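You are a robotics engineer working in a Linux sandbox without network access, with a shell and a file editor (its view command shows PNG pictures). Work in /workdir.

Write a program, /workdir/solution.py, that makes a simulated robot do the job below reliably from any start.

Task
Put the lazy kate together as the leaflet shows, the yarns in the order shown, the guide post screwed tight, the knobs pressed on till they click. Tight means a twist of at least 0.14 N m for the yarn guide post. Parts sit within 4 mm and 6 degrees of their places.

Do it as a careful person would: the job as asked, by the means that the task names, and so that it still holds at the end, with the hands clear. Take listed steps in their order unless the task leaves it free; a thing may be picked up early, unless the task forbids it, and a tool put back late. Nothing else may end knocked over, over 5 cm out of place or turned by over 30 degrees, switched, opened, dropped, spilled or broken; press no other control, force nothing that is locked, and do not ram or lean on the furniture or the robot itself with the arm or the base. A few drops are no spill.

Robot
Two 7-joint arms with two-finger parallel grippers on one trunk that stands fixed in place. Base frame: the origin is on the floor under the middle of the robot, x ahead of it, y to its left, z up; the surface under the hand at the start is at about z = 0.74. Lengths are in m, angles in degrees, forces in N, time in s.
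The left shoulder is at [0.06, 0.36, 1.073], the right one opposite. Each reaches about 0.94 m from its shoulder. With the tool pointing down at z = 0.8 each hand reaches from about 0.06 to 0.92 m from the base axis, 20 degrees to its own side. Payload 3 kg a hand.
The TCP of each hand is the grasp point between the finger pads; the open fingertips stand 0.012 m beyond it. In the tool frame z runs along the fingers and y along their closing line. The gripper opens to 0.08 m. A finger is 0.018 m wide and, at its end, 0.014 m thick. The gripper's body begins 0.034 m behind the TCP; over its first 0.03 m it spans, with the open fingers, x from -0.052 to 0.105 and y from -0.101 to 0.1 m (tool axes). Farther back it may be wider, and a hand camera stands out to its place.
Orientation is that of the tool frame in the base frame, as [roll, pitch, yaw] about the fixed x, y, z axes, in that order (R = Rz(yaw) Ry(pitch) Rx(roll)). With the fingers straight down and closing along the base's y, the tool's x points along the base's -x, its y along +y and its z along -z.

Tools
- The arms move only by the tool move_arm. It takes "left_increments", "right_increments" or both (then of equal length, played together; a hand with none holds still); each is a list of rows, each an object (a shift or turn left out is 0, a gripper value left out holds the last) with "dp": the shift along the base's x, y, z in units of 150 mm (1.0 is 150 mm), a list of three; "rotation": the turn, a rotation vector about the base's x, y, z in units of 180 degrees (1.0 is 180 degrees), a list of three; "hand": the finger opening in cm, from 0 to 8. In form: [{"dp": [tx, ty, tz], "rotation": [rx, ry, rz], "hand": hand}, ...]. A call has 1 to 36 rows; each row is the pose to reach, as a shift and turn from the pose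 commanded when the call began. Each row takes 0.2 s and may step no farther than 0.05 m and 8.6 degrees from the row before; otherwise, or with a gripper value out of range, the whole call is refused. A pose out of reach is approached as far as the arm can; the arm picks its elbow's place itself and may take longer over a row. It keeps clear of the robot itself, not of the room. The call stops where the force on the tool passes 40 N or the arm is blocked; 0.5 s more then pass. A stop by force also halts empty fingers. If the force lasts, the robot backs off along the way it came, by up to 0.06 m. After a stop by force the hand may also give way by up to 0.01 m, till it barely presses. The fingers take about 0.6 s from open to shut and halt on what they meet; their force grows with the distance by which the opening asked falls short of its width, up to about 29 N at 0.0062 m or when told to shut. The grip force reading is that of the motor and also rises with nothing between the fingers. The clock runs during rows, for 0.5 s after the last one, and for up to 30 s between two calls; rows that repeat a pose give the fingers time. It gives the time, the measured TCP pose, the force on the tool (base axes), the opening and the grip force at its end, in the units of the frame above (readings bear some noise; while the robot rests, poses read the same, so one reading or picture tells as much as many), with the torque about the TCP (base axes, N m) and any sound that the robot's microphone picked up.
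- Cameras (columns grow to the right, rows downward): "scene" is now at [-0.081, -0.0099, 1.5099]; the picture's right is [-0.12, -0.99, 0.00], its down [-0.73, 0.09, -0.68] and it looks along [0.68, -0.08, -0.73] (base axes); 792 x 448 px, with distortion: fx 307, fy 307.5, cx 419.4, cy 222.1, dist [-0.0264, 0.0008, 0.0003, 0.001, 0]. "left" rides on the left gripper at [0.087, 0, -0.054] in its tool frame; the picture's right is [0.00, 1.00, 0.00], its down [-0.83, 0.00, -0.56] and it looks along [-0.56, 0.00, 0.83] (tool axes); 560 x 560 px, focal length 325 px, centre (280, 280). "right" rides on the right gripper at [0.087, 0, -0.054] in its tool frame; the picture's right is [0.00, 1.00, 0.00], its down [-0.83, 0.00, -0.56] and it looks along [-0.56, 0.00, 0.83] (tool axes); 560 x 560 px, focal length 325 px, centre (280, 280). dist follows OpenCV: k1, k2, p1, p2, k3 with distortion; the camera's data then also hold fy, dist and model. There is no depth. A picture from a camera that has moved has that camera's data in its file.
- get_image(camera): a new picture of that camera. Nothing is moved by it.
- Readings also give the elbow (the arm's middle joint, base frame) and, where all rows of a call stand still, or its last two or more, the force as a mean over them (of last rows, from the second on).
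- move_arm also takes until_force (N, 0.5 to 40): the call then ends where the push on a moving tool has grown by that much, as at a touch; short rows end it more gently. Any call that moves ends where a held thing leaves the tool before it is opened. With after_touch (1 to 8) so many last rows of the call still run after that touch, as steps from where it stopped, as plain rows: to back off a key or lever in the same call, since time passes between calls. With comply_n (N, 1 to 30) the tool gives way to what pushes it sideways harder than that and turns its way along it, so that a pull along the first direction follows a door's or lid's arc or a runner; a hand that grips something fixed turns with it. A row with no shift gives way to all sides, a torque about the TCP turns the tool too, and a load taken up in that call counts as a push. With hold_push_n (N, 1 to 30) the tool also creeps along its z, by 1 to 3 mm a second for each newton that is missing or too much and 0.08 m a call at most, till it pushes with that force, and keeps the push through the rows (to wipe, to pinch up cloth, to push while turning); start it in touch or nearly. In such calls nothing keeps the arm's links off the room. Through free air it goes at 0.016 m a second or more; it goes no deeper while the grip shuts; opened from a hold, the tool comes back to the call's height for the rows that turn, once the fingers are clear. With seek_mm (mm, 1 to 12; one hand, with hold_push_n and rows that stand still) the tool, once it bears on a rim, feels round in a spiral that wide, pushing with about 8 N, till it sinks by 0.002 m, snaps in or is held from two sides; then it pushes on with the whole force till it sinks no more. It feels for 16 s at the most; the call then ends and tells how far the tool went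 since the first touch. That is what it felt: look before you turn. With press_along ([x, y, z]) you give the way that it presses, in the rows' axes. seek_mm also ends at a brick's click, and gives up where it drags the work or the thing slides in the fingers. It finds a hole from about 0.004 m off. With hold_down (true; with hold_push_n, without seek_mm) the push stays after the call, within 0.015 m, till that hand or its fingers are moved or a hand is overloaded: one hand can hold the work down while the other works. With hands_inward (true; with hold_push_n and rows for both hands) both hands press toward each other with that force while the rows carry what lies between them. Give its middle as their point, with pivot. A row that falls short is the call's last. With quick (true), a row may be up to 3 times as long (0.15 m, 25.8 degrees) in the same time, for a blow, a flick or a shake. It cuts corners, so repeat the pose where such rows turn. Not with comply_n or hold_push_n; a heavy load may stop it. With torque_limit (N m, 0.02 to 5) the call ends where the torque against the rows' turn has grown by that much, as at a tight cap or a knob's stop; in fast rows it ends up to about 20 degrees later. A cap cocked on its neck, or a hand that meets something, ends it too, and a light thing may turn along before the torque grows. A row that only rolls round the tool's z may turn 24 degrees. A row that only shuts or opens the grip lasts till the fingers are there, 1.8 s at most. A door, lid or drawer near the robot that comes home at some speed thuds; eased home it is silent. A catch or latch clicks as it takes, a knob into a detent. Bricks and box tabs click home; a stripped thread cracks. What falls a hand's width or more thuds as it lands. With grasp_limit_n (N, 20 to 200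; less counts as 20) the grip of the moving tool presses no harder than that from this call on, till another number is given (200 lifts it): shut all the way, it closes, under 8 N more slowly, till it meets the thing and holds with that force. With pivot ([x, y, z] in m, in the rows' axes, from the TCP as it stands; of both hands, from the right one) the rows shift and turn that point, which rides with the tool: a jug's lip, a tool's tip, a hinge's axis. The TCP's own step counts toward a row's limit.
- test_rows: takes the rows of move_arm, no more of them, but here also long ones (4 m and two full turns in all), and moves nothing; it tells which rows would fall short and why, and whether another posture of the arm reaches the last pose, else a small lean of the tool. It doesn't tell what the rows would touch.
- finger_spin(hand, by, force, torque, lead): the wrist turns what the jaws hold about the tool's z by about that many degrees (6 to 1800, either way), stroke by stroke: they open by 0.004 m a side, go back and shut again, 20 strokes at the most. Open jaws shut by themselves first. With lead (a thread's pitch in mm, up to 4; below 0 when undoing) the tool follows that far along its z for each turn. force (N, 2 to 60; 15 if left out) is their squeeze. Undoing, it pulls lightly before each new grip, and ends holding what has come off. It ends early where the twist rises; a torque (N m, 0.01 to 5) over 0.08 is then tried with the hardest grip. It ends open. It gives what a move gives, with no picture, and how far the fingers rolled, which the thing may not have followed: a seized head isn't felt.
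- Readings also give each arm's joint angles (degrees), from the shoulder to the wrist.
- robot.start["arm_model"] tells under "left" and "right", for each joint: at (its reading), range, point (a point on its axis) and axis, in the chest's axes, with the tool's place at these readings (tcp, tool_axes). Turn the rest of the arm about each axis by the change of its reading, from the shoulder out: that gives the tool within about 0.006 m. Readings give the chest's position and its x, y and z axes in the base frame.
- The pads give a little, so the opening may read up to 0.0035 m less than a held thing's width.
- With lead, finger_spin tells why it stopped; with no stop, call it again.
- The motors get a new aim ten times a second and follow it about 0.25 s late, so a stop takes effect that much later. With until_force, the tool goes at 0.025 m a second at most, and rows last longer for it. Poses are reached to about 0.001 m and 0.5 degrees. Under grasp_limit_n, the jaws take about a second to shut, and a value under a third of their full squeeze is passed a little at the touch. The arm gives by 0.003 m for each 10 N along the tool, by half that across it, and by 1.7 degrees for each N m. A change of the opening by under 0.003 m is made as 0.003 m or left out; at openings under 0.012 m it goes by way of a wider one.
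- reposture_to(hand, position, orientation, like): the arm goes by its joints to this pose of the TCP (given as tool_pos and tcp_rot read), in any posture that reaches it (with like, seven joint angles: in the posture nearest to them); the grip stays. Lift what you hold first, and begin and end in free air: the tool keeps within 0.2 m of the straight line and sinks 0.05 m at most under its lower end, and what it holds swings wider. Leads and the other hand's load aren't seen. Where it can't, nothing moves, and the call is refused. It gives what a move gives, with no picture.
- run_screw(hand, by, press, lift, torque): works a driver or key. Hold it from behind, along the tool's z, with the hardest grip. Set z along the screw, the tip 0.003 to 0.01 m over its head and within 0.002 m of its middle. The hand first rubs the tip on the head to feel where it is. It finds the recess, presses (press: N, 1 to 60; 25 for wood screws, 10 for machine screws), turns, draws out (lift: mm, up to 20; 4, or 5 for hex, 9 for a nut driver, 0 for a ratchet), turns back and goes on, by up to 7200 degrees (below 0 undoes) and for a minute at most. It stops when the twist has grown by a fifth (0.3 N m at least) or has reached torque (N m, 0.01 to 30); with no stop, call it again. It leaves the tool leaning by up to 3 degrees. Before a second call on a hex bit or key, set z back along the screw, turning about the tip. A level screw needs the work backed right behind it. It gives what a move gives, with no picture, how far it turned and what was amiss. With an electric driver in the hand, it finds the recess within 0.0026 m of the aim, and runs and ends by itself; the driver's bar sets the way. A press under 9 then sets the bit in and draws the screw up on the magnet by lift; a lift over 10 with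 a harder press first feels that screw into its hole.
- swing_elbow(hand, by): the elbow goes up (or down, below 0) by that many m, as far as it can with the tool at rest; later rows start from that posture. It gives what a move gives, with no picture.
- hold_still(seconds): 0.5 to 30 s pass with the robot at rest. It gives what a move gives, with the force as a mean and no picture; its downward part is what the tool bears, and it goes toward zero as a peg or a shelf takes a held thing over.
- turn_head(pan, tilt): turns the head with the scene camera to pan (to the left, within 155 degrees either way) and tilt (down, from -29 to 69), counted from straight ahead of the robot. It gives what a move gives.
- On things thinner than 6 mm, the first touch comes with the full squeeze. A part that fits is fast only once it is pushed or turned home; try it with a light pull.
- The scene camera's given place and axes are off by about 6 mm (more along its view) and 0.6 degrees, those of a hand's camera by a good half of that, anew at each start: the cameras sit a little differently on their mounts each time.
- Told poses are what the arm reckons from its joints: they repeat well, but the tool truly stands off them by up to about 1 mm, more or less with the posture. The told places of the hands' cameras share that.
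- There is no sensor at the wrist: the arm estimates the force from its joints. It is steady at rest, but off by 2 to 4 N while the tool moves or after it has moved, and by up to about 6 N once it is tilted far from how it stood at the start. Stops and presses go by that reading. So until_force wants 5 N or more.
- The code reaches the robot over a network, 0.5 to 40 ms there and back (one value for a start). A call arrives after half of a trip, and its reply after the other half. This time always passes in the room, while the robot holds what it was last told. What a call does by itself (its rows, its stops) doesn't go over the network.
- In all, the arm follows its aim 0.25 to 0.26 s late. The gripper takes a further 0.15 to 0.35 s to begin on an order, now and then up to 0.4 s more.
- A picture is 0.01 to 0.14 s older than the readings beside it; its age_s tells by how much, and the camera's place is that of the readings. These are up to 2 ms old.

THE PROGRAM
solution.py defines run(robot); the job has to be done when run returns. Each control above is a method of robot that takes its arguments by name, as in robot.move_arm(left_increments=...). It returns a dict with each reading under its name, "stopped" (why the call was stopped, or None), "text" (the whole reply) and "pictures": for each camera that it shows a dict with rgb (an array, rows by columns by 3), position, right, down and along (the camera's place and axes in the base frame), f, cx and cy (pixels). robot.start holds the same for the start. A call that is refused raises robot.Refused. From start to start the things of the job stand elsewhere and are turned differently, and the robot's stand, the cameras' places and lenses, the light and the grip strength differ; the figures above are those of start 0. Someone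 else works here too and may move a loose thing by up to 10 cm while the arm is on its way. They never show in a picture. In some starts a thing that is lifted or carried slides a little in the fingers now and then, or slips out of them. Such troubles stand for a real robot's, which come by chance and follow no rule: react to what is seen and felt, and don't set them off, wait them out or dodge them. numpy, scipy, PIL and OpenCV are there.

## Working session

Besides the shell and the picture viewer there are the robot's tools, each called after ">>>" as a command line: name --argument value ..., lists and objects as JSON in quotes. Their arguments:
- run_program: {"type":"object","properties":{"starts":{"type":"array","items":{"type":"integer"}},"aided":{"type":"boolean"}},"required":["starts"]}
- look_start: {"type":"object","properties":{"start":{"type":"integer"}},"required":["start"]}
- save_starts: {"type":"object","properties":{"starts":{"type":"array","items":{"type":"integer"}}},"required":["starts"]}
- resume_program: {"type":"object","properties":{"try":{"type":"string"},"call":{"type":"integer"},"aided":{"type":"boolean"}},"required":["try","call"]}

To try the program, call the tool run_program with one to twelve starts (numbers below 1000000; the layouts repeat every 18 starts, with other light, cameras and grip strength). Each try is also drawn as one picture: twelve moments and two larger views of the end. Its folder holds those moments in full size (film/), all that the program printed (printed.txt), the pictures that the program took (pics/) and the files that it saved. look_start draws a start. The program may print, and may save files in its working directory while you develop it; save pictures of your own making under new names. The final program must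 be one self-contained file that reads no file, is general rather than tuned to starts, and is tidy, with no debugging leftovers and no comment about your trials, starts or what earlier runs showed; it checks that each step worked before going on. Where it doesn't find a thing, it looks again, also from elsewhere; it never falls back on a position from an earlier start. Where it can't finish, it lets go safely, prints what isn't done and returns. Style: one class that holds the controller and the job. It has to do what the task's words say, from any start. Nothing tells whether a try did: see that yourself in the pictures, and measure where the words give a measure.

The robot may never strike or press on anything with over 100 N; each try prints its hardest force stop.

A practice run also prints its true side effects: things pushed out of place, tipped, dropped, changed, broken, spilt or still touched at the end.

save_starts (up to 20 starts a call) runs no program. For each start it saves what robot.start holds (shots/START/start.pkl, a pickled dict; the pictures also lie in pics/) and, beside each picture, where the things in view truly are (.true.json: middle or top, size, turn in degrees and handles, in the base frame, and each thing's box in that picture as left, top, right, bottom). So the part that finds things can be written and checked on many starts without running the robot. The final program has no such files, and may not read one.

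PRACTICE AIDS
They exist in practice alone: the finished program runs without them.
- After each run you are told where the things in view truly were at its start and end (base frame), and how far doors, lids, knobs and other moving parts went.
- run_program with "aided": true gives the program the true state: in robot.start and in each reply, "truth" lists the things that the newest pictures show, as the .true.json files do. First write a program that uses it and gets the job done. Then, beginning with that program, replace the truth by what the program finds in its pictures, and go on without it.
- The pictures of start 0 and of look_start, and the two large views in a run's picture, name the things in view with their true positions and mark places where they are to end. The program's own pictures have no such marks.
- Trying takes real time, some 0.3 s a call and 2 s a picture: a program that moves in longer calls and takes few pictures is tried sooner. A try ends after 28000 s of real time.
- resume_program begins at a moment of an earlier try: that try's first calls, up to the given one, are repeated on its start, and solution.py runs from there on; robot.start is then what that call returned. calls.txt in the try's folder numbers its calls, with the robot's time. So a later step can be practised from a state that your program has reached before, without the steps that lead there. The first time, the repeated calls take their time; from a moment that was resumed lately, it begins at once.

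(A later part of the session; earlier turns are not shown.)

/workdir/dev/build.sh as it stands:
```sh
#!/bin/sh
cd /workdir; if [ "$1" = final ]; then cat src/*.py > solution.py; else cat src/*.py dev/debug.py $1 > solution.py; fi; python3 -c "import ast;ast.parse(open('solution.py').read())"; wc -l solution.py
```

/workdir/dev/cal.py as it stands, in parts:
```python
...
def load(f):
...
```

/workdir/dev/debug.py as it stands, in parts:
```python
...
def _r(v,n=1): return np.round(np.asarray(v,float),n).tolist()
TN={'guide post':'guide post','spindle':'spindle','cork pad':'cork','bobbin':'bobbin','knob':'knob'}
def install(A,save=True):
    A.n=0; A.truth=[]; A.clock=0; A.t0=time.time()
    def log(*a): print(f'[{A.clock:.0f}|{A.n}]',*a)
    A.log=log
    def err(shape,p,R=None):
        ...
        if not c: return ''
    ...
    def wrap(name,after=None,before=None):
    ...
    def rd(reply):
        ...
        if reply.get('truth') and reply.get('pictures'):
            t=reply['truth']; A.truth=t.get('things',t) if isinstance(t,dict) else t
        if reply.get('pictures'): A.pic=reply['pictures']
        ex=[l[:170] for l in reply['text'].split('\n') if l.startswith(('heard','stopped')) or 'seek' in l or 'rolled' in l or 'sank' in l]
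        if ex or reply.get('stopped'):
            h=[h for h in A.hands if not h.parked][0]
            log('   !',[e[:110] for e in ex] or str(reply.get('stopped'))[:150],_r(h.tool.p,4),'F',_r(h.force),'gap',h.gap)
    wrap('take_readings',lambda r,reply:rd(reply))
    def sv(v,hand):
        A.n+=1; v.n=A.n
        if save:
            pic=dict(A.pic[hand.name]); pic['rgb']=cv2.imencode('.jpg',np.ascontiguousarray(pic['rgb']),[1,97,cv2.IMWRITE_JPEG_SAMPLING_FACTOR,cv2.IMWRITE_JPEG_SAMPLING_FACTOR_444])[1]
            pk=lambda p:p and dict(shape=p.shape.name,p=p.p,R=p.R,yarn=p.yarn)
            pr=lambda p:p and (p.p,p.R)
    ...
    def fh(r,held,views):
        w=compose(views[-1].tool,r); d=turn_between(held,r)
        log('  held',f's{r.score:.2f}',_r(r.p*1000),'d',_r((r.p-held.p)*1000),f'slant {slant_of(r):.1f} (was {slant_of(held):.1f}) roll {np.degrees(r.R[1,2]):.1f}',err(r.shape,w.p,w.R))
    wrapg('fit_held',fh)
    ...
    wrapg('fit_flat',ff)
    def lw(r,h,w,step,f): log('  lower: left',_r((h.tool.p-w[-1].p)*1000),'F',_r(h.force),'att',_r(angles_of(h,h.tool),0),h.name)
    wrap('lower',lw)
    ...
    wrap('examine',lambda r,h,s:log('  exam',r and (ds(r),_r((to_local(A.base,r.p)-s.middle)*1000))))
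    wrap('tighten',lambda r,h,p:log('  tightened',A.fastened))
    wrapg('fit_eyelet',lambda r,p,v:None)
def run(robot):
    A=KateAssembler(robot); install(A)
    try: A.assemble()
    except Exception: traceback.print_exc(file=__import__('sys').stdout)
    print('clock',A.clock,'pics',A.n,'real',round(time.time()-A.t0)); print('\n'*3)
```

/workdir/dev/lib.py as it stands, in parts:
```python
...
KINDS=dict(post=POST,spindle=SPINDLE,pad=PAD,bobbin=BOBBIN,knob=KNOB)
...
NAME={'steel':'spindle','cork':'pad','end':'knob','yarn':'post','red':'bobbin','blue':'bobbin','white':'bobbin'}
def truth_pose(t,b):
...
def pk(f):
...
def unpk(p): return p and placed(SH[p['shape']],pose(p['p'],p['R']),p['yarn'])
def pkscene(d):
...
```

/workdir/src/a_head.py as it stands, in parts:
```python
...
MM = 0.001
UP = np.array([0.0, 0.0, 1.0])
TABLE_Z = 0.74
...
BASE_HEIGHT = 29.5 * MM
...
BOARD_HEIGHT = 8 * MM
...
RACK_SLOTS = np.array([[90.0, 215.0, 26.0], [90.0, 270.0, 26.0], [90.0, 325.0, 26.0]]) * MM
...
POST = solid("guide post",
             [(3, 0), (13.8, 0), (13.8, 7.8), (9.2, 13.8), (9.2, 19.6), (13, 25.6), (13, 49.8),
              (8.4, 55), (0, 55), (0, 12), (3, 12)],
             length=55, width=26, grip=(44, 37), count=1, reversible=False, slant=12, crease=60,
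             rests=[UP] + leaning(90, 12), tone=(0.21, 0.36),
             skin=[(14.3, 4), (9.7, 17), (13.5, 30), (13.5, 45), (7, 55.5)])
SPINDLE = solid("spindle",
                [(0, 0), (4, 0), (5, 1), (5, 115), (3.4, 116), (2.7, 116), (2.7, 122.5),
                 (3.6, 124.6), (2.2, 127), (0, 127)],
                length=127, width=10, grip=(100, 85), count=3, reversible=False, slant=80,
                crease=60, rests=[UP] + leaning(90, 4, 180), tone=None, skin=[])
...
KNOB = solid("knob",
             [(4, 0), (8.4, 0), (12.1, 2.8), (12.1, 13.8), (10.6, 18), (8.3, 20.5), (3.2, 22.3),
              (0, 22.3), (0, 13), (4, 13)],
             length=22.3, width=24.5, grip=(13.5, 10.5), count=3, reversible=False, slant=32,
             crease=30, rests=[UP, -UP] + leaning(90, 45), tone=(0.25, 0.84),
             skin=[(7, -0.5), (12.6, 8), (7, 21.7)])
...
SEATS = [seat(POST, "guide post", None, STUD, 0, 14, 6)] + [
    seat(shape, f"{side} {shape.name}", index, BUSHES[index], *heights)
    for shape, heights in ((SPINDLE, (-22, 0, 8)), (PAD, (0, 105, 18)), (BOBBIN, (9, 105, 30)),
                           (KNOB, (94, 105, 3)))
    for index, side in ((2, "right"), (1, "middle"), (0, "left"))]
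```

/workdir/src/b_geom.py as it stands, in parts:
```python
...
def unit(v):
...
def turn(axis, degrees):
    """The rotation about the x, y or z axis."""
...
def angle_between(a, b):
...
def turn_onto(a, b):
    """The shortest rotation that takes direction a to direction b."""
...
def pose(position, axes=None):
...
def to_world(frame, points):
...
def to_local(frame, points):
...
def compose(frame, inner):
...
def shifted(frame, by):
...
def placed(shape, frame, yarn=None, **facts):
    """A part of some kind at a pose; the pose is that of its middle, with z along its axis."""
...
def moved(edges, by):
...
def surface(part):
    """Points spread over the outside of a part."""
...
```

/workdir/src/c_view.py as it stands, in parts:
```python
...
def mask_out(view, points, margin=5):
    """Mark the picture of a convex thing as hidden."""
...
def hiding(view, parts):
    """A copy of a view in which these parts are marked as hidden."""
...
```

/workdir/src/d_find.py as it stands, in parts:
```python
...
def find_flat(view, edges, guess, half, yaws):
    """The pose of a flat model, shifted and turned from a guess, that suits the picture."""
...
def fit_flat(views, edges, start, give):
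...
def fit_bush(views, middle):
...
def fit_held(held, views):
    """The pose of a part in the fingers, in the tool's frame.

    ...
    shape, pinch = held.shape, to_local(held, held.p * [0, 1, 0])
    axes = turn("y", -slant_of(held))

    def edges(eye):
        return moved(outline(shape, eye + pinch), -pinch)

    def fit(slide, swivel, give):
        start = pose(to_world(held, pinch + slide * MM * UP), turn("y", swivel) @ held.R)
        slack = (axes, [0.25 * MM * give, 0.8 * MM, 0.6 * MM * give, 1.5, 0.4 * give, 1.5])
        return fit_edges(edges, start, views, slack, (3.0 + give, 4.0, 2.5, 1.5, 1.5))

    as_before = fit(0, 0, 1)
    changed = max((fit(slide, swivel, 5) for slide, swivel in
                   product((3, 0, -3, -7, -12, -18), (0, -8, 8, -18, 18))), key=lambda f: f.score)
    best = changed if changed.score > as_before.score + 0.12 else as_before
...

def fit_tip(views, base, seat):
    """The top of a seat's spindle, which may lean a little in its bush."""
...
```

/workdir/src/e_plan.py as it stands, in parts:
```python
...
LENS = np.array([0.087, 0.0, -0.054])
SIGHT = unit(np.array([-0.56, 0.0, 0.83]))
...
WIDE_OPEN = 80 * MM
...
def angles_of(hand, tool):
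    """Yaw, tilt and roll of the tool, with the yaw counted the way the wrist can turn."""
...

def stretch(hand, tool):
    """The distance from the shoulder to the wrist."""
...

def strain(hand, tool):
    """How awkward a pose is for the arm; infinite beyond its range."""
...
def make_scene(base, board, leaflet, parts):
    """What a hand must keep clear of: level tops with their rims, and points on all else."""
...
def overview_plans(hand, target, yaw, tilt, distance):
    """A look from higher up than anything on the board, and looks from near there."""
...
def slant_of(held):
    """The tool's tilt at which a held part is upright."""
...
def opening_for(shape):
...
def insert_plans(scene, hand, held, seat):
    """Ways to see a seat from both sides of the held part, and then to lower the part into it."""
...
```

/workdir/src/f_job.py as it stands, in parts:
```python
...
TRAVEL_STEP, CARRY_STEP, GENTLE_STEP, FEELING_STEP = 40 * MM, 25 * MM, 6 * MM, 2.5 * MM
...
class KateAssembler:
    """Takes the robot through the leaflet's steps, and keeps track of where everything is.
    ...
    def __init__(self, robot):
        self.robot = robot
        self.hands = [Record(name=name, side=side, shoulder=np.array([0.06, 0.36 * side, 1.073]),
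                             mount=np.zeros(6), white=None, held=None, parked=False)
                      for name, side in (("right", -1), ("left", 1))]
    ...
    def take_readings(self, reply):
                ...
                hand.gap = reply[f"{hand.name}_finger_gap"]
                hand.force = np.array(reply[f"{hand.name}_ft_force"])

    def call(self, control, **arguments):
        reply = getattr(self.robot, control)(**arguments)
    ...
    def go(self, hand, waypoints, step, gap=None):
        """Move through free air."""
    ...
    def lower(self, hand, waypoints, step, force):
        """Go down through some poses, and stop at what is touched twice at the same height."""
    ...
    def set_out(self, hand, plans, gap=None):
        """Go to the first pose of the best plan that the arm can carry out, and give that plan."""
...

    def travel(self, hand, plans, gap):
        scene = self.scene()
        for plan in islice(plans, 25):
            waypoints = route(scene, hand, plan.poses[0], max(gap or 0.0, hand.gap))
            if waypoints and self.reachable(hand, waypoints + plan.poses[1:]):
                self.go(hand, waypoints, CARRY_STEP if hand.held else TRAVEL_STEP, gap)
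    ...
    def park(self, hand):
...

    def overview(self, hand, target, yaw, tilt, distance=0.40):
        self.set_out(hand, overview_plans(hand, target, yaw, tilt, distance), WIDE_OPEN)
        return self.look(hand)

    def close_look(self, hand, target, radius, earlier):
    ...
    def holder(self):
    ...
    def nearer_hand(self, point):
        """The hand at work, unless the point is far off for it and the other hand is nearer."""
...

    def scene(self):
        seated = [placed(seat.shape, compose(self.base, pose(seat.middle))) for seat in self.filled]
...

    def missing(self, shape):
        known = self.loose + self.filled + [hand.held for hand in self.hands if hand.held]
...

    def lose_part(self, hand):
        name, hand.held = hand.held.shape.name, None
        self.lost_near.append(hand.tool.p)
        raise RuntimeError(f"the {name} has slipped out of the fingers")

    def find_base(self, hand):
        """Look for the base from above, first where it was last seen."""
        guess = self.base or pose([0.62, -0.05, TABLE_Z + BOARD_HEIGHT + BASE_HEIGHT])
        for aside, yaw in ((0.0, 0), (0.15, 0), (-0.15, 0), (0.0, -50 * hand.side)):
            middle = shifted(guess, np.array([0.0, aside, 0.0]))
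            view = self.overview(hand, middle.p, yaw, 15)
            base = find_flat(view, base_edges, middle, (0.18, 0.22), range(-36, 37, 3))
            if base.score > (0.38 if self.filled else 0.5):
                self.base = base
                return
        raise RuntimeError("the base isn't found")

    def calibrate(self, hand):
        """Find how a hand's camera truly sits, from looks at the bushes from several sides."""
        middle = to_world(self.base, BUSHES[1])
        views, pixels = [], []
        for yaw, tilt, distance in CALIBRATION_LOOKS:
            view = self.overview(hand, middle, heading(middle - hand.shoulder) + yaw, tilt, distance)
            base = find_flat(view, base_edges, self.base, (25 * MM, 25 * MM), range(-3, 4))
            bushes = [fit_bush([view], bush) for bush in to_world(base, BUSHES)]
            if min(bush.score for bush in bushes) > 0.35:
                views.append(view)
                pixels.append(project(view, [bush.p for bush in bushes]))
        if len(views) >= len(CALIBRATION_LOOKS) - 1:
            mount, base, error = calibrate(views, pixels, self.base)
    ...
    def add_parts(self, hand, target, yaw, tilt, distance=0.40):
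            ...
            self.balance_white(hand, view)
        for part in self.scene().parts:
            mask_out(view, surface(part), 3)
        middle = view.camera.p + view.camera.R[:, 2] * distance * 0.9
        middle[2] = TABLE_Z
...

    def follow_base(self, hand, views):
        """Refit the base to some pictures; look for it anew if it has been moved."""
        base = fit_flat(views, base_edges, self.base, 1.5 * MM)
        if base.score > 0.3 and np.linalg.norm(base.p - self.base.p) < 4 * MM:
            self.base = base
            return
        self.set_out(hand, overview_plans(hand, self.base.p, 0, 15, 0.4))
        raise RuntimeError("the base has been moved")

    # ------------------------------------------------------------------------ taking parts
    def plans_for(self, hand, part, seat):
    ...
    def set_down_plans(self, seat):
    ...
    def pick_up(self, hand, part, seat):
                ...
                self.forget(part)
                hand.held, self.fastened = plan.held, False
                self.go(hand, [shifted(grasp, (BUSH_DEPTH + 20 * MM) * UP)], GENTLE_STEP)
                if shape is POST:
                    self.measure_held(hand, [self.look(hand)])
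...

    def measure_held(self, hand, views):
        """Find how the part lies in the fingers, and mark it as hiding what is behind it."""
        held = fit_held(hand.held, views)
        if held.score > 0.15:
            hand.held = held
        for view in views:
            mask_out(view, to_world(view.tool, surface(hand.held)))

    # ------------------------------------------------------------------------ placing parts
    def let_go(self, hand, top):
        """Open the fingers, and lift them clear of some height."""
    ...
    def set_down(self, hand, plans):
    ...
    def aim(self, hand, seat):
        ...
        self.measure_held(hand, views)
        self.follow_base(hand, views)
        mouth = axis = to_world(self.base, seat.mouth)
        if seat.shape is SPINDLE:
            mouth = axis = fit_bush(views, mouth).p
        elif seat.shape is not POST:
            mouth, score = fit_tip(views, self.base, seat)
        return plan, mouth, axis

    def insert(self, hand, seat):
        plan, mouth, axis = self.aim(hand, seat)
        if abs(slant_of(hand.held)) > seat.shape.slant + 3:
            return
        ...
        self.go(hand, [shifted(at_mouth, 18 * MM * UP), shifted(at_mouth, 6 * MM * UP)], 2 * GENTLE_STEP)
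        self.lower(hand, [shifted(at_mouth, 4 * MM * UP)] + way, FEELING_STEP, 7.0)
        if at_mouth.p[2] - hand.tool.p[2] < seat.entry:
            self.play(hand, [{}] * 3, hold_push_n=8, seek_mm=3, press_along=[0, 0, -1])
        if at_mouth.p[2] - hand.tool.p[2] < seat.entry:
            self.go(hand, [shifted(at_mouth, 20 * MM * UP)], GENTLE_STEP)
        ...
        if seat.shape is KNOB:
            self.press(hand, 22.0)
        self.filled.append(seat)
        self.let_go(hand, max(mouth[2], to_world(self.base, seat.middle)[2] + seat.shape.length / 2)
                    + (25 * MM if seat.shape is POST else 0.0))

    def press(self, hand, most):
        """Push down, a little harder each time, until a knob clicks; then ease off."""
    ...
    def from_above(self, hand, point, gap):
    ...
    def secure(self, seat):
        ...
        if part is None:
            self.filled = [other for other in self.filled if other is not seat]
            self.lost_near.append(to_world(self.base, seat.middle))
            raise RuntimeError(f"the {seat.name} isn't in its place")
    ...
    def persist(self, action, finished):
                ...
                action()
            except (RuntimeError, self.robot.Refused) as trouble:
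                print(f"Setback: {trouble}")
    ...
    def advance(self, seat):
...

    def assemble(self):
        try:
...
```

View /workdir/dev/o.png

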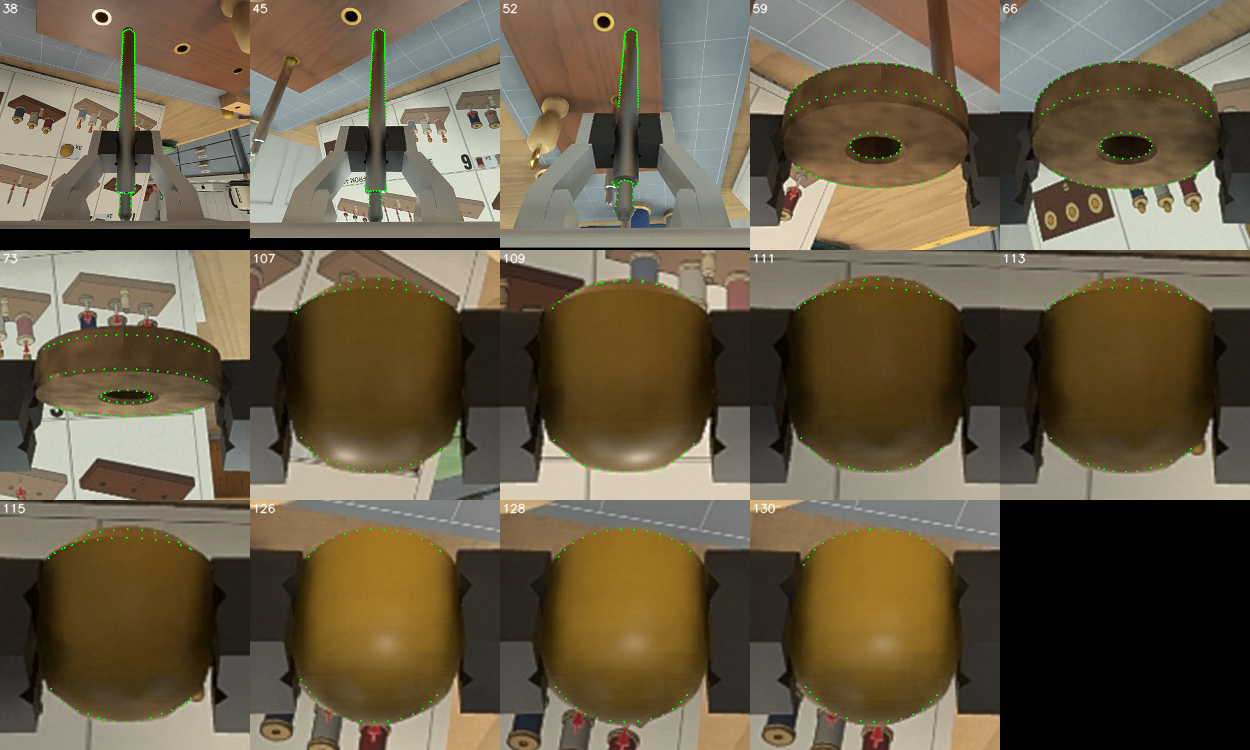

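```bash
cd /workdir && cat > dev/sub.py <<'E'
def sub(f,a,b):
    f='/workdir/'+f; s=open(f).read(); assert s.count(a)==1,(f,s.count(a),a[:70]); open(f,'w').write(s.replace(a,b))
def between(f,a,b,new):
    f='/workdir/'+f; s=open(f).read(); assert s.count(a)==1,(f,a); i=s.index(a); j=s.index(b,i+1); open(f,'w').write(s[:i]+new+s[j:])
E
python3 - <<'E'
exec(open('/workdir/dev/sub.py').read())
F='src/d_find.py'
sub(F,'''        slack = (axes, [0.25 * MM * give, 0.8 * MM, 0.6 * MM * give, 1.5, 0.4 * give, 1.5])
''','''        slack = (axes, [0.25 * MM * give, 0.8 * MM, 0.6 * MM * give,
                        1.5, 0.4 * (give if len(swivels) > 1 else 1), 1.5])
''')
sub(F,'''    axes = turn("y", -slant_of(held))
''','''    axes = turn("y", -slant_of(held))
    swivels = (0,) if shape is KNOB else (0, -8, 8, -18, 18)    # a knob looks alike either way
''')
sub(F,'(0, -8, 8, -18, 18))), key','swivels)), key')
F='src/f_job.py'
sub(F,'''                hand.force = np.array(reply[f"{hand.name}_ft_force"])
''','''                hand.force = np.array(reply[f"{hand.name}_ft_force"])
                hand.elbow = np.array(reply[f"{hand.name}_elbow"])
''')
sub(F,'''    def travel(self, hand, plans, gap):
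        scene = self.scene()
''','''    def travel(self, hand, plans, gap):
        if elbow_lean(hand) > 35 and hand.tool.R[2, 2] < -0.8:
            self.call("swing_elbow", hand=hand.name, by=0.3)
        scene = self.scene()
''')
sub(F,'''    def overview(self, hand, target, yaw, tilt, distance=0.40):
        self.set_out(hand, overview_plans(hand, target, yaw, tilt, distance), WIDE_OPEN)
''','''    def overview(self, hand, target, yaw, tilt, distance=0.40):
        self.set_out(hand, overview_plans(hand, target, yaw, tilt, distance),
                     None if hand.held else WIDE_OPEN)
''')
between(F,'    def scene(self):','    def missing','''    def seated(self, base):
        return [placed(seat.shape, compose(base, pose(seat.middle))) for seat in self.filled]

    def scene(self):
        return make_scene(self.base, self.board, self.leaflet, self.loose + self.seated(self.base))

''')
between(F,'    def lose_part','    def calibrate','''    def lose_part(self, hand):
        """Let go of whatever the fingers have shut on instead of their part."""
        name = hand.held.shape.name
        self.lost_near.append(hand.tool.p)
        self.let_go(hand, hand.tool.p[2])
        raise RuntimeError(f"the {name} has slipped out of the fingers")

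    def fit_base(self, hand, views, guess, give):
        """Fit the base to what the parts leave to be seen of it."""
        parts = self.loose + self.seated(guess)
        held = [[placed(hand.held.shape, compose(view.tool, hand.held))] if hand.held else []
                for view in views]
        return fit_flat([hiding(view, parts + more) for view, more in zip(views, held)],
                        base_edges, guess, give)

    def find_base(self, hand):
        """Look for the base from above, first where it was last seen."""
        guess = self.base or pose([0.62, -0.05, TABLE_Z + BOARD_HEIGHT + BASE_HEIGHT])
        for aside, yaw in ((0.0, 0), (0.15, 0), (-0.15, 0), (0.0, -50 * hand.side)):
            middle = shifted(guess, np.array([0.0, aside, 0.0]))
            view = self.overview(hand, middle.p, yaw, 15)
            base = find_flat(view, base_edges, middle, (0.18, 0.22), range(-36, 37, 3))
            base = self.fit_base(hand, [view], base, 3 * MM)
            if base.score > 0.45:
                self.base = base
                return
        raise RuntimeError("the base isn't found")

''')
between(F,'    def follow_base','    # ------------------------------------------------------------------------ taking','''    def follow_base(self, hand, views):
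        """Refit the base to some pictures; look for it anew if it has been moved."""
        base = self.fit_base(hand, views, self.base, 1.5 * MM)
        if base.score < 0.3 or np.linalg.norm(base.p - self.base.p) > 4 * MM:
            self.find_base(hand)
            raise RuntimeError("the base wasn't where it had been")
        self.base = base

''')
sub(F,'''        for part in self.scene().parts:
            mask_out(view, surface(part), 3)
''','''        view = hiding(view, self.scene().parts)
''')
sub(F,'''                hand.held, self.fastened = plan.held, False
''','''                hand.held, self.fastened = plan.held, False
                hand.held.p = to_local(hand.tool, part.p + shift) * [1, 0, 1]
''')
between(F,'    def measure_held','    # ------------------------------------------------------------------------ placing','''    def measure_held(self, hand, views):
        """Find how the part lies in the fingers."""
        held = fit_held(hand.held, views)
        if held.score > 0.15:
            hand.held = held

''')
sub(F,'''        self.follow_base(hand, views)
        mouth = axis''','''        self.follow_base(hand, views)
        views = [hiding(view, [placed(seat.shape, compose(view.tool, hand.held))]) for view in views]
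        mouth = axis''')
sub(F,'''        self.lower(hand, [shifted(at_mouth, 4 * MM * UP)] + way, FEELING_STEP, 7.0)
''','''        self.filled.append(seat)
        self.lower(hand, [shifted(at_mouth, 4 * MM * UP)] + way, FEELING_STEP, 7.0)
''')
sub(F,'''        if at_mouth.p[2] - hand.tool.p[2] < seat.entry:
            self.go(''','''        if at_mouth.p[2] - hand.tool.p[2] < seat.entry:
            self.filled.pop()
            self.go(''')
sub(F,'''            self.press(hand, 22.0)
        self.filled.append(seat)
''','''            self.press(hand, 22.0)
''')
sub(F,'''            self.filled = [other for other in self.filled if other is not seat]
''','''            self.filled.pop()
''')
between(F,'    def assemble(self):','def run(robot)','''    def put_away(self, hand):
        """Set down what a hand still holds: on a free spot, or else right where it is."""
        self.blocked = self.base.p
        try:
            self.set_down(hand, self.set_down_plans(None))
        except self.troubles:
            if hand.held:
                self.lower(hand, [pose([*hand.tool.p[:2], TABLE_Z], hand.tool.R)], FEELING_STEP, 6.0)
                self.let_go(hand, hand.tool.p[2])

    def withdraw(self):
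        """Leave both hands empty and clear of the work."""
        if hand := self.holder():
            self.put_away(hand)
        for hand in self.hands:
            self.park(hand)

    def assemble(self):
        try:
            self.persist(self.get_ready, lambda: self.hands[1].mount.any())
            for seat in SEATS:
                self.persist(lambda: self.advance(seat), lambda: any(s is seat for s in self.done))
                print(f"The {seat.name} is in its place.")
        except RuntimeError as trouble:
            print(f"Giving up: {trouble}")
        try:
            self.persist(self.withdraw, lambda: all(hand.parked for hand in self.hands))
        except RuntimeError:
            print("The hands could not be drawn back.")
        left_over = [seat.name for seat in SEATS[len(self.done):]]
        print("Not done: " + ", ".join(left_over) if left_over else "The lazy kate is assembled.")


''')
sub(F,'except (RuntimeError, self.robot.Refused) as trouble','except self.troubles as trouble')
sub(F,'''        self.robot = robot
''','''        self.robot = robot
        self.troubles = (RuntimeError, robot.Refused)
''')
F='src/e_plan.py'
between(F,'def stretch','def strain','''def to_wrist(hand, tool):
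    """The line from the shoulder to the wrist."""
    z = tool.R[:, 2]
    flange = tool.p - 0.207 * z - hand.shoulder
    return flange - 0.088 * unit(flange - (flange @ z) * z)


def stretch(hand, tool):
    return np.linalg.norm(to_wrist(hand, tool))


def elbow_lean(hand):
    """How far the elbow has swung away from its highest place."""
    line = to_wrist(hand, hand.tool)
    return angle_between(np.cross(line, hand.elbow - hand.shoulder), np.cross(line, UP))


''')
F='dev/debug.py'
sub(F,'''            t=reply['truth']; A.truth=t.get('things',t) if isinstance(t,dict) else t
''','''            t=reply['truth']; A.truth=t.get('things',t) if isinstance(t,dict) else t
            H=A.holder()
            for x in A.truth:
                c=np.array(x['centre'])
                if H and TN[H.held.shape.name] in x['name'] and np.linalg.norm(c-H.tool.p)<.055 and np.linalg.norm(c-compose(H.tool,H.held).p)<.04:
                    A.inhand=f"TRUE{_r(to_local(H.tool,c)*1000)} T{x['tilt']}"; continue
                K=A.known.setdefault(x['name'],[])
                if not any(np.linalg.norm(c-k)<.003 for k in K):
                    if len(K)>=(3 if any(w in x['name'] for w in('spindle','cork','knob')) else 1) and not (A.base and any(np.linalg.norm(c-to_world(A.base,s.middle))<.017 and TN[s.shape.name] in x['name'] for s in A.filled)):
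                        log('  TRUTH moved',x['name'],x['centre'],'T',x['tilt'],'yaw',x['yaw'])
                    K.append(c)
''')
sub(F,"A.n=0; A.truth=[];","A.n=0; A.truth=[]; A.known={}; A.inhand='';")
sub(F,'''roll {np.degrees(r.R[1,2]):.1f}',err(r.shape,w.p,w.R))''','''roll {np.degrees(r.R[1,2]):.1f} [{r.rival[0]:.2f}/{r.rival[1]:.2f}]',err(r.shape,w.p,w.R),A.inhand)''')
sub(F,'''    wrap('tighten',lambda r,h,p:log('  tightened',A.fastened))
''','''    wrap('tighten',lambda r,h,p:log('  tightened',A.fastened))
    def cl(r,c,**k):
        if c=='swing_elbow':
            h=[h for h in A.hands if h.name==k['hand']][0]; log('  elbow',h.name,f'{A.lean:.0f}->{elbow_lean(h):.0f}',_r(h.elbow,2),r[h.name+'_joint angles'],r['stopped'])
    def clb(c,**k):
        if c=='swing_elbow': A.lean=elbow_lean([h for h in A.hands if h.name==k['hand']][0])
    wrap('call',cl,clb)
    wrap('secure',lambda r,s:s.shape is POST and log('  post truth',[(t['centre'],t['yaw']) for t in A.truth if 'post' in t['name']]))
    wrap('lose_part',None,lambda h:log('LOST',h.held.shape.name,_r(h.tool.p,3),'gap',h.gap))
''')
sub(F,"_r(angles_of(h,h.tool),0),h.name)","_r(angles_of(h,h.tool),0),h.name,f'el{elbow_lean(h):.0f}')")
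E
python3 - <<'E'
import pickle
d=pickle.load(open('/workdir/runs/010_start0/leaf.pkl','rb')); print(d['last'].keys())
E
cat > dev/t3.py <<'E'
exec(open('/workdir/dev/lib.py').read())
R='runs/012_start12/'
for a in [29,31,38,59,73,82,89,91,98,100,102,107,109,111,121,126,140]:
    vs=[pk(R+f'v{a:03d}.pk'),pk(R+f'v{a+1:03d}.pk')]; d=vs[0].d; sc=pkscene(d); held=unpk(d['held'])
    hv=[hiding(v,sc.parts+([placed(held.shape,compose(v.tool,held))] if held else [])) for v in vs]
    out=[]
    for off in ([0,0,0],[.02,.013,0],[-.006,0.03,0],[0,.008,0]):
        b=fit_flat(hv,base_edges,shifted(sc.base,np.array(off)),1.5*MM); out.append(f's{b.score:.2f} n{b.count} {((b.p-sc.base.p)*1000).round(1)}')
    print(a,*out)
E
python3 dev/t3.py; python3 dev/t2.py | tail -8
```

```text
dict_keys(['stopped', 'text', 'clock', 'left_tool_pos', 'left_tcp_rot', 'left_ft_force', 'left_ft_torque', 'left_finger_gap', 'left_gripper_force', 'left_joint angles', 'left_elbow', 'right_tool_pos', 'right_tcp_rot', 'right_ft_force', 'right_ft_torque', 'right_finger_gap', 'right_gripper_force', 'right_joint angles', 'right_elbow', "right joints allow a turn about the tool's z of", 'chest position', 'chest axes', 'head pan, tilt', 'truth'])
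29 s0.77 n293 [0.3 0.  0.1] s0.08 n305 [19.6 12.8 -0.7] s0.25 n334 [-6.8 30.1 -3.5] s0.53 n288 [0.3 3.4 0.2]
31 s0.64 n621 [0.  0.2 0.3] s0.10 n579 [19.7 12.3 -1.5] s0.23 n608 [-6.3 30.   6.5] s0.38 n617 [0.4 4.  0.1]
38 s0.71 n511 [-0.1  0.8 -0.1] s0.13 n560 [20.   9.5 -3.6] s0.27 n457 [-2.5 30.   2.3] s0.39 n508 [-0.1  4.4  0. ]
59 s0.73 n438 [0.9 0.6 1.2] s0.08 n498 [20.1 10.  -3.8] s0.10 n585 [-8.4 30.4  0.4] s0.73 n438 [0.9 0.7 1.1]
73 s0.76 n207 [-1.3 -0.2 -0.2] s0.12 n356 [19.6 13.2 -1.3] s0.27 n361 [-3.4 29.4  2.3] s0.42 n214 [-1.4  7.6 -0. ]
82 s0.75 n288 [1.2 0.2 0. ] s0.04 n307 [19.1 13.  -0.2] s0.16 n445 [-6.8 30.4 -0. ] s0.53 n278 [1.2 8.  0.4]
89 s0.67 n284 [-0.1  0.1 -0.7] s0.04 n320 [19.8 12.8 -0.3] s0.15 n442 [-3.3 27.7  5.2] s0.66 n285 [-0.1  0.1 -0.7]
91 s0.59 n279 [-0.1 -0.3  0.1] s0.08 n346 [19.7 14.4  1.3] s0.26 n371 [-6.6 27.7 -7.9] s0.58 n280 [-0.2  0.1 -0.2]
98 s0.71 n176 [-0.2  0.   0.2] s0.04 n244 [19.9 13.2  0. ] s0.16 n329 [-2.9 26.7  4.7] s0.46 n182 [-0.2  7.9  0.3]
100 s0.54 n161 [ 0.6  0.7 -0.1] s0.05 n180 [19.6 12.9 -0.1] s0.16 n358 [-6.6 30.7  0.7] s0.41 n169 [ 0.6  8.  -0.2]
102 s0.78 n192 [ 0.  -0.1 -0.1] s0.04 n208 [20.4 13.2 -0.1] s0.18 n367 [-7.3 32.9  0.6] s0.60 n201 [ 0.   8.  -0.1]
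107 s0.66 n136 [0.  0.5 0.1] s0.06 n164 [20.4 12.9  0.5] s0.11 n125 [-5.5 29.8  5. ] s0.36 n133 [0.  8.  0.2]
109 s0.77 n87 [ 0.8  0.3 -0.3] s0.10 n153 [20.2 12.9 -0.1] s0.18 n117 [-2.6 30.   3.1] s0.29 n82 [0.2 7.9 0.2]
111 s0.67 n184 [0.  0.7 0.5] s0.12 n157 [21.9 12.9  1.5] s0.06 n135 [-5.9 30.  -0. ] s0.43 n177 [0.  7.9 0.8]
121 s0.77 n293 [ 0.3 -0.2 -0. ] s0.04 n275 [19.7 12.8 -0.2] s0.15 n286 [-6.3 29.9  0.2] s0.77 n292 [ 0.3 -0.1 -0. ]
126 s0.63 n202 [-0.3  0.2 -0.4] s0.07 n221 [21.4 13.6  1.9] s0.16 n312 [-6.7 27.8 -1.9] s0.42 n204 [-0.3  8.  -0.1]
140 s0.68 n197 [-0.2 -0.  -0.4] s0.08 n217 [21.8 13.2  1.7] s0.16 n304 [-6.3 27.6 -2.1] s0.49 n196 [-0.2  8.1 -0.1]
107 knob 0.1s s0.53/0.55 [-0.   1.  -0.2] 0.1 | rival [ 0.3  1.  -0.5] 0.1
109 knob 0.1s s0.47/0.48 [0.1 0.7 0.1] 0.0 | rival [ 0.4  0.8 -0.2] 0.0
111 knob 0.1s s0.57/0.58 [-0.   1.  -0.1] 0.0 | rival [ 0.3  1.  -0.4] 0.0
113 knob 0.1s s0.55/0.56 [0.1 0.9 0.1] 0.1 | rival [ 0.4  0.9 -0.1] 0.0
115 knob 0.1s s0.52/0.55 [0.1 0.7 0. ] 0.0 | rival [ 0.5  0.8 -0.3] 0.0
126 knob 0.1s s0.57/0.64 [ 0.1  0.9 -0.1] 0.0 | rival [ 0.7  1.  -0.6] 0.0
128 knob 0.1s s0.59/0.63 [ 0.   1.  -0.2] 0.0 | rival [ 0.5  1.1 -0.6] 0.0
130 knob 0.1s s0.62/0.67 [ 0.1  1.  -0.1] 0.0 | rival [ 0.7  1.  -0.6] 0.0
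```

```bash
cd /workdir && ls . shots 2>/dev/null | head -60; cat dev/lay.py; ls shots/0 shots/0/pics 2>/dev/null
```

```text
.:
dev
pics
runs
shots
solution.py
src
start0

shots:
0
1
10
11
12
13
14
15
16
17
2
3
4
5
6
7
8
9
import json,pickle,sys,glob,os
ids=[int(a) for a in sys.argv[1:]] or range(18)
for i in ids:
    th={}
    for c in ['scene','left','right']:
        for t in json.load(open(f'shots/{i}/pics/000_{c}.true.json'))['things']:
            th[(t['name'],tuple(t['centre']))]=t
    b=[t for t in th.values() if t['name']=='kate base'][0]
    bx,by=b['centre'][:2]
    out=f"{i}: base {bx},{by} yaw{b['yaw']:.0f} "
    for k in sorted(th):
        t=th[k]
        n=t['name'].split()[0]
        if n in('kate','grey','steel'): continue
        out+=f"| {n[:4]} {1000*(t['centre'][0]-bx):.0f},{1000*(t['centre'][1]-by):.0f}"+(f" z{1000*t['centre'][2]:.0f} T{t['tilt']}" if t['tilt'] and n!='yarn' else '')+(f" y{t['yaw']:.0f} t{t['tilt']}" if n in('yarn','lazy') else '')+' '
    print(out)
shots/0:
pics
start.pkl

shots/0/pics:
000_left.json
000_left.png
000_left.true.json
000_right.json
000_right.png
000_right.true.json
000_scene.json
000_scene.png
000_scene.true.json
```

```bash
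cd /workdir && python3 dev/lay.py | cut -c1-330
```

```text
0: base 0.675,-0.02 yaw-90 | blue 174,-260 | cork -128,109 | cork 178,278 z752 T22 | cork 185,377 z750 T15 | end -122,167 | end 10,216 | end 78,390 | red -104,-221 | whit 171,-352 | yarn -34,-358 y161 t91 
1: base 0.625,-0.02 yaw-90 | blue -125,-240 | cork -140,247 z751 T19 | cork -138,169 z751 T21 | cork 170,271 | end -106,411 z755 T23 | end -79,206 | end 120,365 | red 109,-240 | whit 128,-382 | yarn -36,-383 y120 t91 
2: base 0.575,0.03 yaw-90 | blue 94,-413 z786 T16 | cork -59,410 z750 T15 | cork 93,379 | cork 165,325 | end -130,52 | end -101,189 | end 17,265 | red -131,-107 | whit -126,-253 | yarn -90,-391 y-31 t91 
3: base 0.625,-0.17 yaw-90 | blue -121,-194 | cork -123,150 | cork 25,205 | cork 182,336 z751 T17 | end -71,184 | end 5,398 | end 52,384 | red 126,-266 | whit 2,-308 | yarn -25,-386 y36 t91 
4: base 0.575,0.03 yaw-90 | blue 27,-328 | cork -71,213 | cork -63,399 | cork 11,346 | end 8,202 | end 150,279 | end 163,370 | lazy 317,13 y-86 t0 | red 11,-250 | whit -73,-207 | yarn -103,-312 y121 t91 
5: base 0.625,-0.12 yaw-90 | blue 9,-415 z785 T14 | cork -140,55 z751 T19 | cork 151,383 | cork 168,243 | end -133,-58 | end -44,293 | end 31,367 | lazy 306,-28 y-87 t0 | red -22,-212 | whit 189,-372 z786 T15 | yarn -123,-312 y-128 t91 
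6: base 0.575,-0.02 yaw-90 | blue 172,-272 | cork -132,46 | cork 1,201 | cork 46,411 z750 T15 | end -177,155 z751 T180 | end -11,384 | end 148,359 | lazy 309,0 y-90 t0 | red 78,-398 | whit 0,-290 | yarn -125,-289 y-27 t91 
7: base 0.675,-0.07 yaw-90 | blue 172,-344 | cork -130,112 | cork -90,198 | cork 171,353 | end -114,-14 | end -34,177 | end -13,230 | red 108,-262 | whit 3,-352 | yarn -111,-354 y-28 t91 
8: base 0.575,-0.02 yaw-90 | blue 123,-417 z785 T13 | cork -114,37 | cork -64,264 | cork 19,390 | end -67,202 | end -62,391 | end 153,243 | lazy 309,18 y-89 t0 | red 89,-230 | whit -96,-240 | yarn -36,-330 y161 t91 
9: base 0.575,-0.02 yaw-90 | blue 147,-238 | cork -72,264 | cork 66,365 | cork 173,229 | end -156,41 z752 T90 | end -122,422 z752 T90 | end -121,175 | red -116,-92 | whit -124,-196 | yarn -59,-303 y-51 t91 
10: base 0.575,-0.12 yaw-90 | blue 2,-367 | cork -131,-7 | cork 61,312 | cork 81,397 | end -83,312 | end -80,197 | end -28,370 | lazy 296,-37 y-88 t0 | red 152,-318 | whit -36,-205 | yarn -120,-332 y-49 t91 
11: base 0.575,-0.12 yaw-90 | blue -112,-265 | cork -113,223 | cork 38,376 | cork 156,396 | end -126,131 | end -26,285 | end 172,264 | lazy 313,0 y-92 t0 | red -152,-154 z785 T13 | whit -120,21 | yarn -112,-344 y29 t91 
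12: base 0.675,-0.12 yaw-90 | blue 12,-341 | cork -76,366 | cork 71,395 | cork 182,363 z751 T17 | end -99,238 | end 37,257 | end 165,261 | red -121,-194 | whit 92,-377 | yarn -76,-324 y-126 t91 
13: base 0.575,-0.07 yaw-90 | blue 173,-339 | cork -42,331 | cork 39,308 | cork 167,299 | end -148,130 z755 T22 | end -115,79 | end 108,381 | lazy 316,27 y-90 t0 | red 83,-333 | whit -44,-264 | yarn -65,-327 y-105 t91 
14: base 0.575,0.03 yaw-90 | blue 192,-269 z785 T13 | cork -139,178 z751 T20 | cork -47,404 z751 T20 | cork 159,225 | end -102,-82 | end 117,389 | end 172,296 | lazy 317,32 y-93 t0 | red 97,-386 | whit -125,-198 | yarn -61,-308 y36 t91 
15: base 0.675,-0.02 yaw-90 | blue 101,-326 | cork -120,78 | cork -106,226 | cork 15,327 | end -32,245 | end 21,412 z755 T23 | end 95,380 | red -120,-248 | whit -122,-131 | yarn -30,-365 y-159 t91 
16: base 0.575,-0.02 yaw-90 | blue -93,-232 | cork -142,203 z750 T18 | cork -48,322 | cork 170,390 | end -133,15 | end -80,389 | end 28,266 | lazy 314,53 y-89 t0 | red 188,-302 z786 T15 | whit 93,-399 | yarn -85,-331 y-105 t91 
17: base 0.575,-0.12 yaw-90 | blue -7,-215 | cork -117,-11 | cork -108,196 | cork 154,334 | end 14,214 | end 52,386 | end 159,389 | lazy 309,-35 y-91 t0 | red 66,-343 | whit -16,-328 | yarn -64,-397 y-20 t91 
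```

```bash
cd /workdir && cat > dev/dry.py <<'E'
"""planning-only dry run: python3 dev/dry.py layouts... ; env DROP=kind lays one part at random"""
exec(open('/workdir/dev/lib.py').read())
import time
def layout(i):
    th={}
    for c in ['scene','left','right']:
        for t in json.load(open(f'/workdir/shots/{i}/pics/000_{c}.true.json'))['things']: th[(t['name'],tuple(t['centre']))]=t
    al=list(th.values()); b=np.array([t for t in al if t['name']=='kate base'][0]['centre'])
    base=pose([b[0],b[1],.7775]); board=pose([b[0]+.02,b[1],.748])
    lf=[t for t in al if 'leaf' in t['name']]
    leaf=pose(np.array(lf[0]['centre'])-[.022,0,0],turn('z',lf[0]['yaw']+90)@turn('y',-60)) if lf else pose([b[0]+.285,b[1],.874],turn('y',-60))
    parts=[]
    for t in al:
        n=t['name'].split()[0]
        if n in NAME and n!='steel':
            k,ps=truth_pose(t,b); parts.append(placed(KINDS[k],ps,{'red':0,'white':1,'blue':2}.get(n)))
    parts+=[placed(SPINDLE,pose(to_world(board,s)+UP*(.0635-.023))) for s in RACK_SLOTS]
    if i==9:
        for p,a in zip([p for p in parts if p.shape is KNOB and p.R[2,2]<.5],(92,-179)): p.R=turn('z',a)@turn('y',90)
    return base,board,leaf,parts
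class R:
    Refused=KeyError
    start={f'{h}_{k}':v for h,y in(('left',.36),('right',-.2)) for k,v in dict(tool_pos=[.5,y,1.02],tcp_rot=[180,0,180],finger_gap=.08,ft_force=[0,0,0],elbow=[.06,y,1.4]).items()}
A_=lambda h,t: angles_of(h,t).round().astype(int).tolist()
class Dry(KateAssembler):
    verbose=True
    def call(self,*a,**k): return {}
    def reachable(self,h,w): return True
    def move(self,h,w,step,gap=None,**k):
        h.tool=w[-1]; h.parked=False
        if gap is not None: h.gap=gap
    def grip(self,h,gap): h.gap=gap if gap else self.tgt.shape.width-MM
    def look(self,h): return Record(camera=compose(h.tool,pose(LENS,turn_onto(UP,SIGHT))),tool=h.tool)
    def search(self): pass
    def inspect(self,h,part):
        v=[self.close_look(h,part.p,part.shape.radius,[])]; self.close_look(h,part.p,part.shape.radius,v); return part
    def measure_held(self,h,v): pass
    def pick_up(self,h,part,seat):
        self.tgt=part; global fit_part
        fit_part=lambda *a,**k:Record(p=part.p,R=part.R,score=1)
        KateAssembler.pick_up(self,h,part,seat)
        self.note=f"{part.shape.name} {((part.p-self.base.p)[:2]*1000).round()} T{angle_between(part.R[:,2],UP):.0f} {h.name[0]} sl{slant_of(h.held):.0f} {A_(h,h.tool)}"
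    def set_down(self,h,plans):
        KateAssembler.set_down(self,h,plans); p=self.loose[-1]; self.relays+=1
        if self.verbose: print(f"   {self.note} {'ASIDE' if self.blocked is not None else 'REST'} {A_(h,h.tool)} at {((p.p-self.base.p)*1000).round()} T{angle_between(p.R[:,2],UP):.0f}")
    def aim(self,h,seat):
        plan=self.set_out(h,insert_plans(self.scene(),h,h.held,seat)); m=to_world(self.base,seat.mouth)
        if self.verbose and (plan.cost>6 or abs(slant_of(h.held))>25): print(f"   {self.note} -> {seat.name} {A_(h,plan.poses[2])} c{plan.cost:.1f} d{plan.depth*1000:.0f}")
        return plan,m,m
    def press(self,*a): pass
    def secure(self,seat):
        m=to_world(self.base,seat.middle); h=self.nearer_hand(m); v=[]
        for _ in range(2): v.append(self.close_look(h,m,max(seat.shape.radius,15*MM),v))
        if seat.shape is POST: self.from_above(h,m+UP*(POST.grip[0]-POST.length/2),opening_for(POST))
        self.done.append(seat)
def make(i):
    A=Dry(R); A.base,A.board,A.leaflet,A.loose=layout(i); A.relays=0
    for h in A.hands: h.mount=np.ones(6)
    return A
if __name__=='__main__':
    for i in map(int,sys.argv[1:]):
        A=make(i); t0=time.time(); print('== layout',i,[s.name for s in KINDS.values() if A.missing(s)])
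        try:
            for seat in SEATS:
                t1=time.time(); A.persist(lambda:A.advance(seat),lambda:any(s is seat for s in A.done))
                if time.time()-t1>8: print('   slow',seat.name,round(time.time()-t1))
        except RuntimeError as e: print('FAILED',seat.name,e)
        print(f'   {time.time()-t0:.0f}s',flush=True)
E
python3 - <<'E'
exec(open('/workdir/dev/sub.py').read())
F='src/f_job.py'
sub(F,'''        if seat.shape is SPINDLE:
            mouth = axis = fit_bush(views, mouth).p
        elif seat.shape is not POST:
            mouth, score = fit_tip(views, self.base, seat)
        return plan, mouth, axis
''','''        if seat.shape is SPINDLE:
            mouth = axis = fit_bush(views, mouth).p
        elif seat.shape is not POST:
            mouth, score = fit_tip(views, self.base, seat)
            if score < 0.3:
                self.find_base(hand)
                raise RuntimeError(f"the spindle for the {seat.name} doesn't show")
        return plan, mouth, axis
''')
sub(F,'if base.score < 0.3 or np','if base.score < 0.38 or np')
E
(timeout 560 python3 dev/dry.py 0 1 2 3 4 5 6 7 8 > dev/d1.txt 2>&1 & timeout 560 python3 dev/dry.py 9 10 11 12 13 14 15 16 17 > dev/d2.txt 2>&1; wait); cat dev/d1.txt dev/d2.txt
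```

```text
== layout 0 []
   guide post [ -37. -367.] T91 r sl72 [-109, -19, 0] REST [120, 72, 0] at [-50. -32.  27.] T0
   cork pad [178. 278.] T22 l sl-30 [-13, -9, -6] -> middle cork pad [-15, -30, 0] c0.7 d35
   slow left cork pad 9
   64s
== layout 1 []
   guide post [ -45. -388.] T91 r sl-90 [30, 1, 0] REST [75, 0, 0] at [-50. -32.  14.] T90
   guide post [-50. -32.] T90 r sl-44 [75, 46, 0] REST [75, -44, 0] at [-50. -32.  27.] T0
   slow right cork pad 13
   slow middle cork pad 10
   slow left cork pad 11
   74s
== layout 2 []
   guide post [ -85. -382.] T91 r sl62 [59, -29, 0] REST [105, 62, 0] at [-50. -32.  27.] T0
   slow right cork pad 10
   slow middle cork pad 11
   69s
== layout 3 []
   guide post [ -31. -378.] T91 r sl62 [126, -29, 0] REST [90, 62, 0] at [-50. -32.  27.] T0
   slow middle cork pad 10
   slow left cork pad 11
   71s
== layout 4 []
   guide post [-112. -317.] T91 r sl-90 [31, 1, 0] REST [90, 0, 0] at [-50. -32.  14.] T90
   guide post [-50. -32.] T90 r sl-44 [90, 46, 0] REST [75, -44, 0] at [-17.   0.  27.] T0
   62s
== layout 5 []
   guide post [-115. -318.] T91 r sl72 [-38, -19, 0] REST [90, 72, 0] at [-50. -32.  27.] T0
   slow right cork pad 13
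   slow middle cork pad 15
   75s
== layout 6 []
   guide post [-120. -280.] T91 r sl62 [63, -29, 0] REST [105, 62, 0] at [-50. -32.  27.] T0
   slow middle cork pad 13
   knob [-177.  155.] T180 l sl-134 [-127, 46, 0] REST [-30, -42, 0] at [110. 240.   9.] T90
   knob [110. 240.] T90 l sl72 [-210, -18, 0] REST [-180, 72, 0] at [-50. 130.  11.] T0
   slow left knob 38
   100s
== layout 9 []
   bobbin [-124. -196.] T0 r sl0 [0, 0, 0] ASIDE [75, 0, 0] at [ 121. -149.   11.] T0
   guide post [ -51. -297.] T91 r sl62 [39, -29, 0] REST [105, 62, 0] at [-50. -32.  27.] T0
   slow guide post 11
   slow right cork pad 13
   slow left cork pad 9
   knob [-156.   41.] T90 r sl62 [1, -28, 0] REST [150, 62, 0] at [-50.  65.  11.] T0
   slow middle knob 43
   knob [-122.  422.] T90 l sl72 [-88, -18, 0] REST [-180, 72, 0] at [-50. 130.  11.] T0
   slow left knob 28
   139s
== layout 10 []
   guide post [-112. -325.] T91 r sl72 [41, -19, 0] REST [90, 72, 0] at [-50. -32.  27.] T0
   slow right cork pad 9
   slow middle cork pad 16
   68s
== layout 11 []
   guide post [-117. -335.] T91 r sl-44 [-61, 47, 0] REST [120, -44, 0] at [-50. -32.  27.] T0
   slow guide post 10
   slow middle cork pad 13
   71s
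== layout 12 []
   guide post [ -68. -330.] T91 r sl72 [-36, -19, 0] REST [90, 72, 0] at [-50. -32.  27.] T0
   slow right cork pad 11
   cork pad [182. 363.] T17 l sl30 [-180, 13, 0] -> left cork pad [-135, 30, 0] c0.8 d47
   60s
== layout 13 []
   bobbin [ -44. -264.] T0 r sl0 [90, 0, 0] ASIDE [75, 0, 0] at [  88. -215.   11.] T0
   guide post [ -55. -330.] T91 r sl62 [-15, -29, 0] REST [105, 62, 0] at [-50. -32.  27.] T0
   slow guide post 9
   slow right cork pad 12
   slow middle cork pad 8
   70s
== layout 14 []
   guide post [ -67. -300.] T91 r sl72 [126, -19, 0] REST [120, 72, 0] at [-50. -32.  27.] T0
   slow right cork pad 12
   slow middle cork pad 14
   slow left cork pad 9
   slow right knob 10
   78s
== layout 15 []
   guide post [ -26. -374.] T91 r sl-90 [111, 1, 0] REST [90, 0, 0] at [-50. -32.  14.] T90
   guide post [-50. -32.] T90 r sl-44 [90, 46, 0] REST [120, -44, 0] at [-17.   0.  27.] T0
   slow guide post 8
   slow right cork pad 11
   69s
```

```bash
cd /workdir
dev/build.sh
```

```text
1814 solution.py
```

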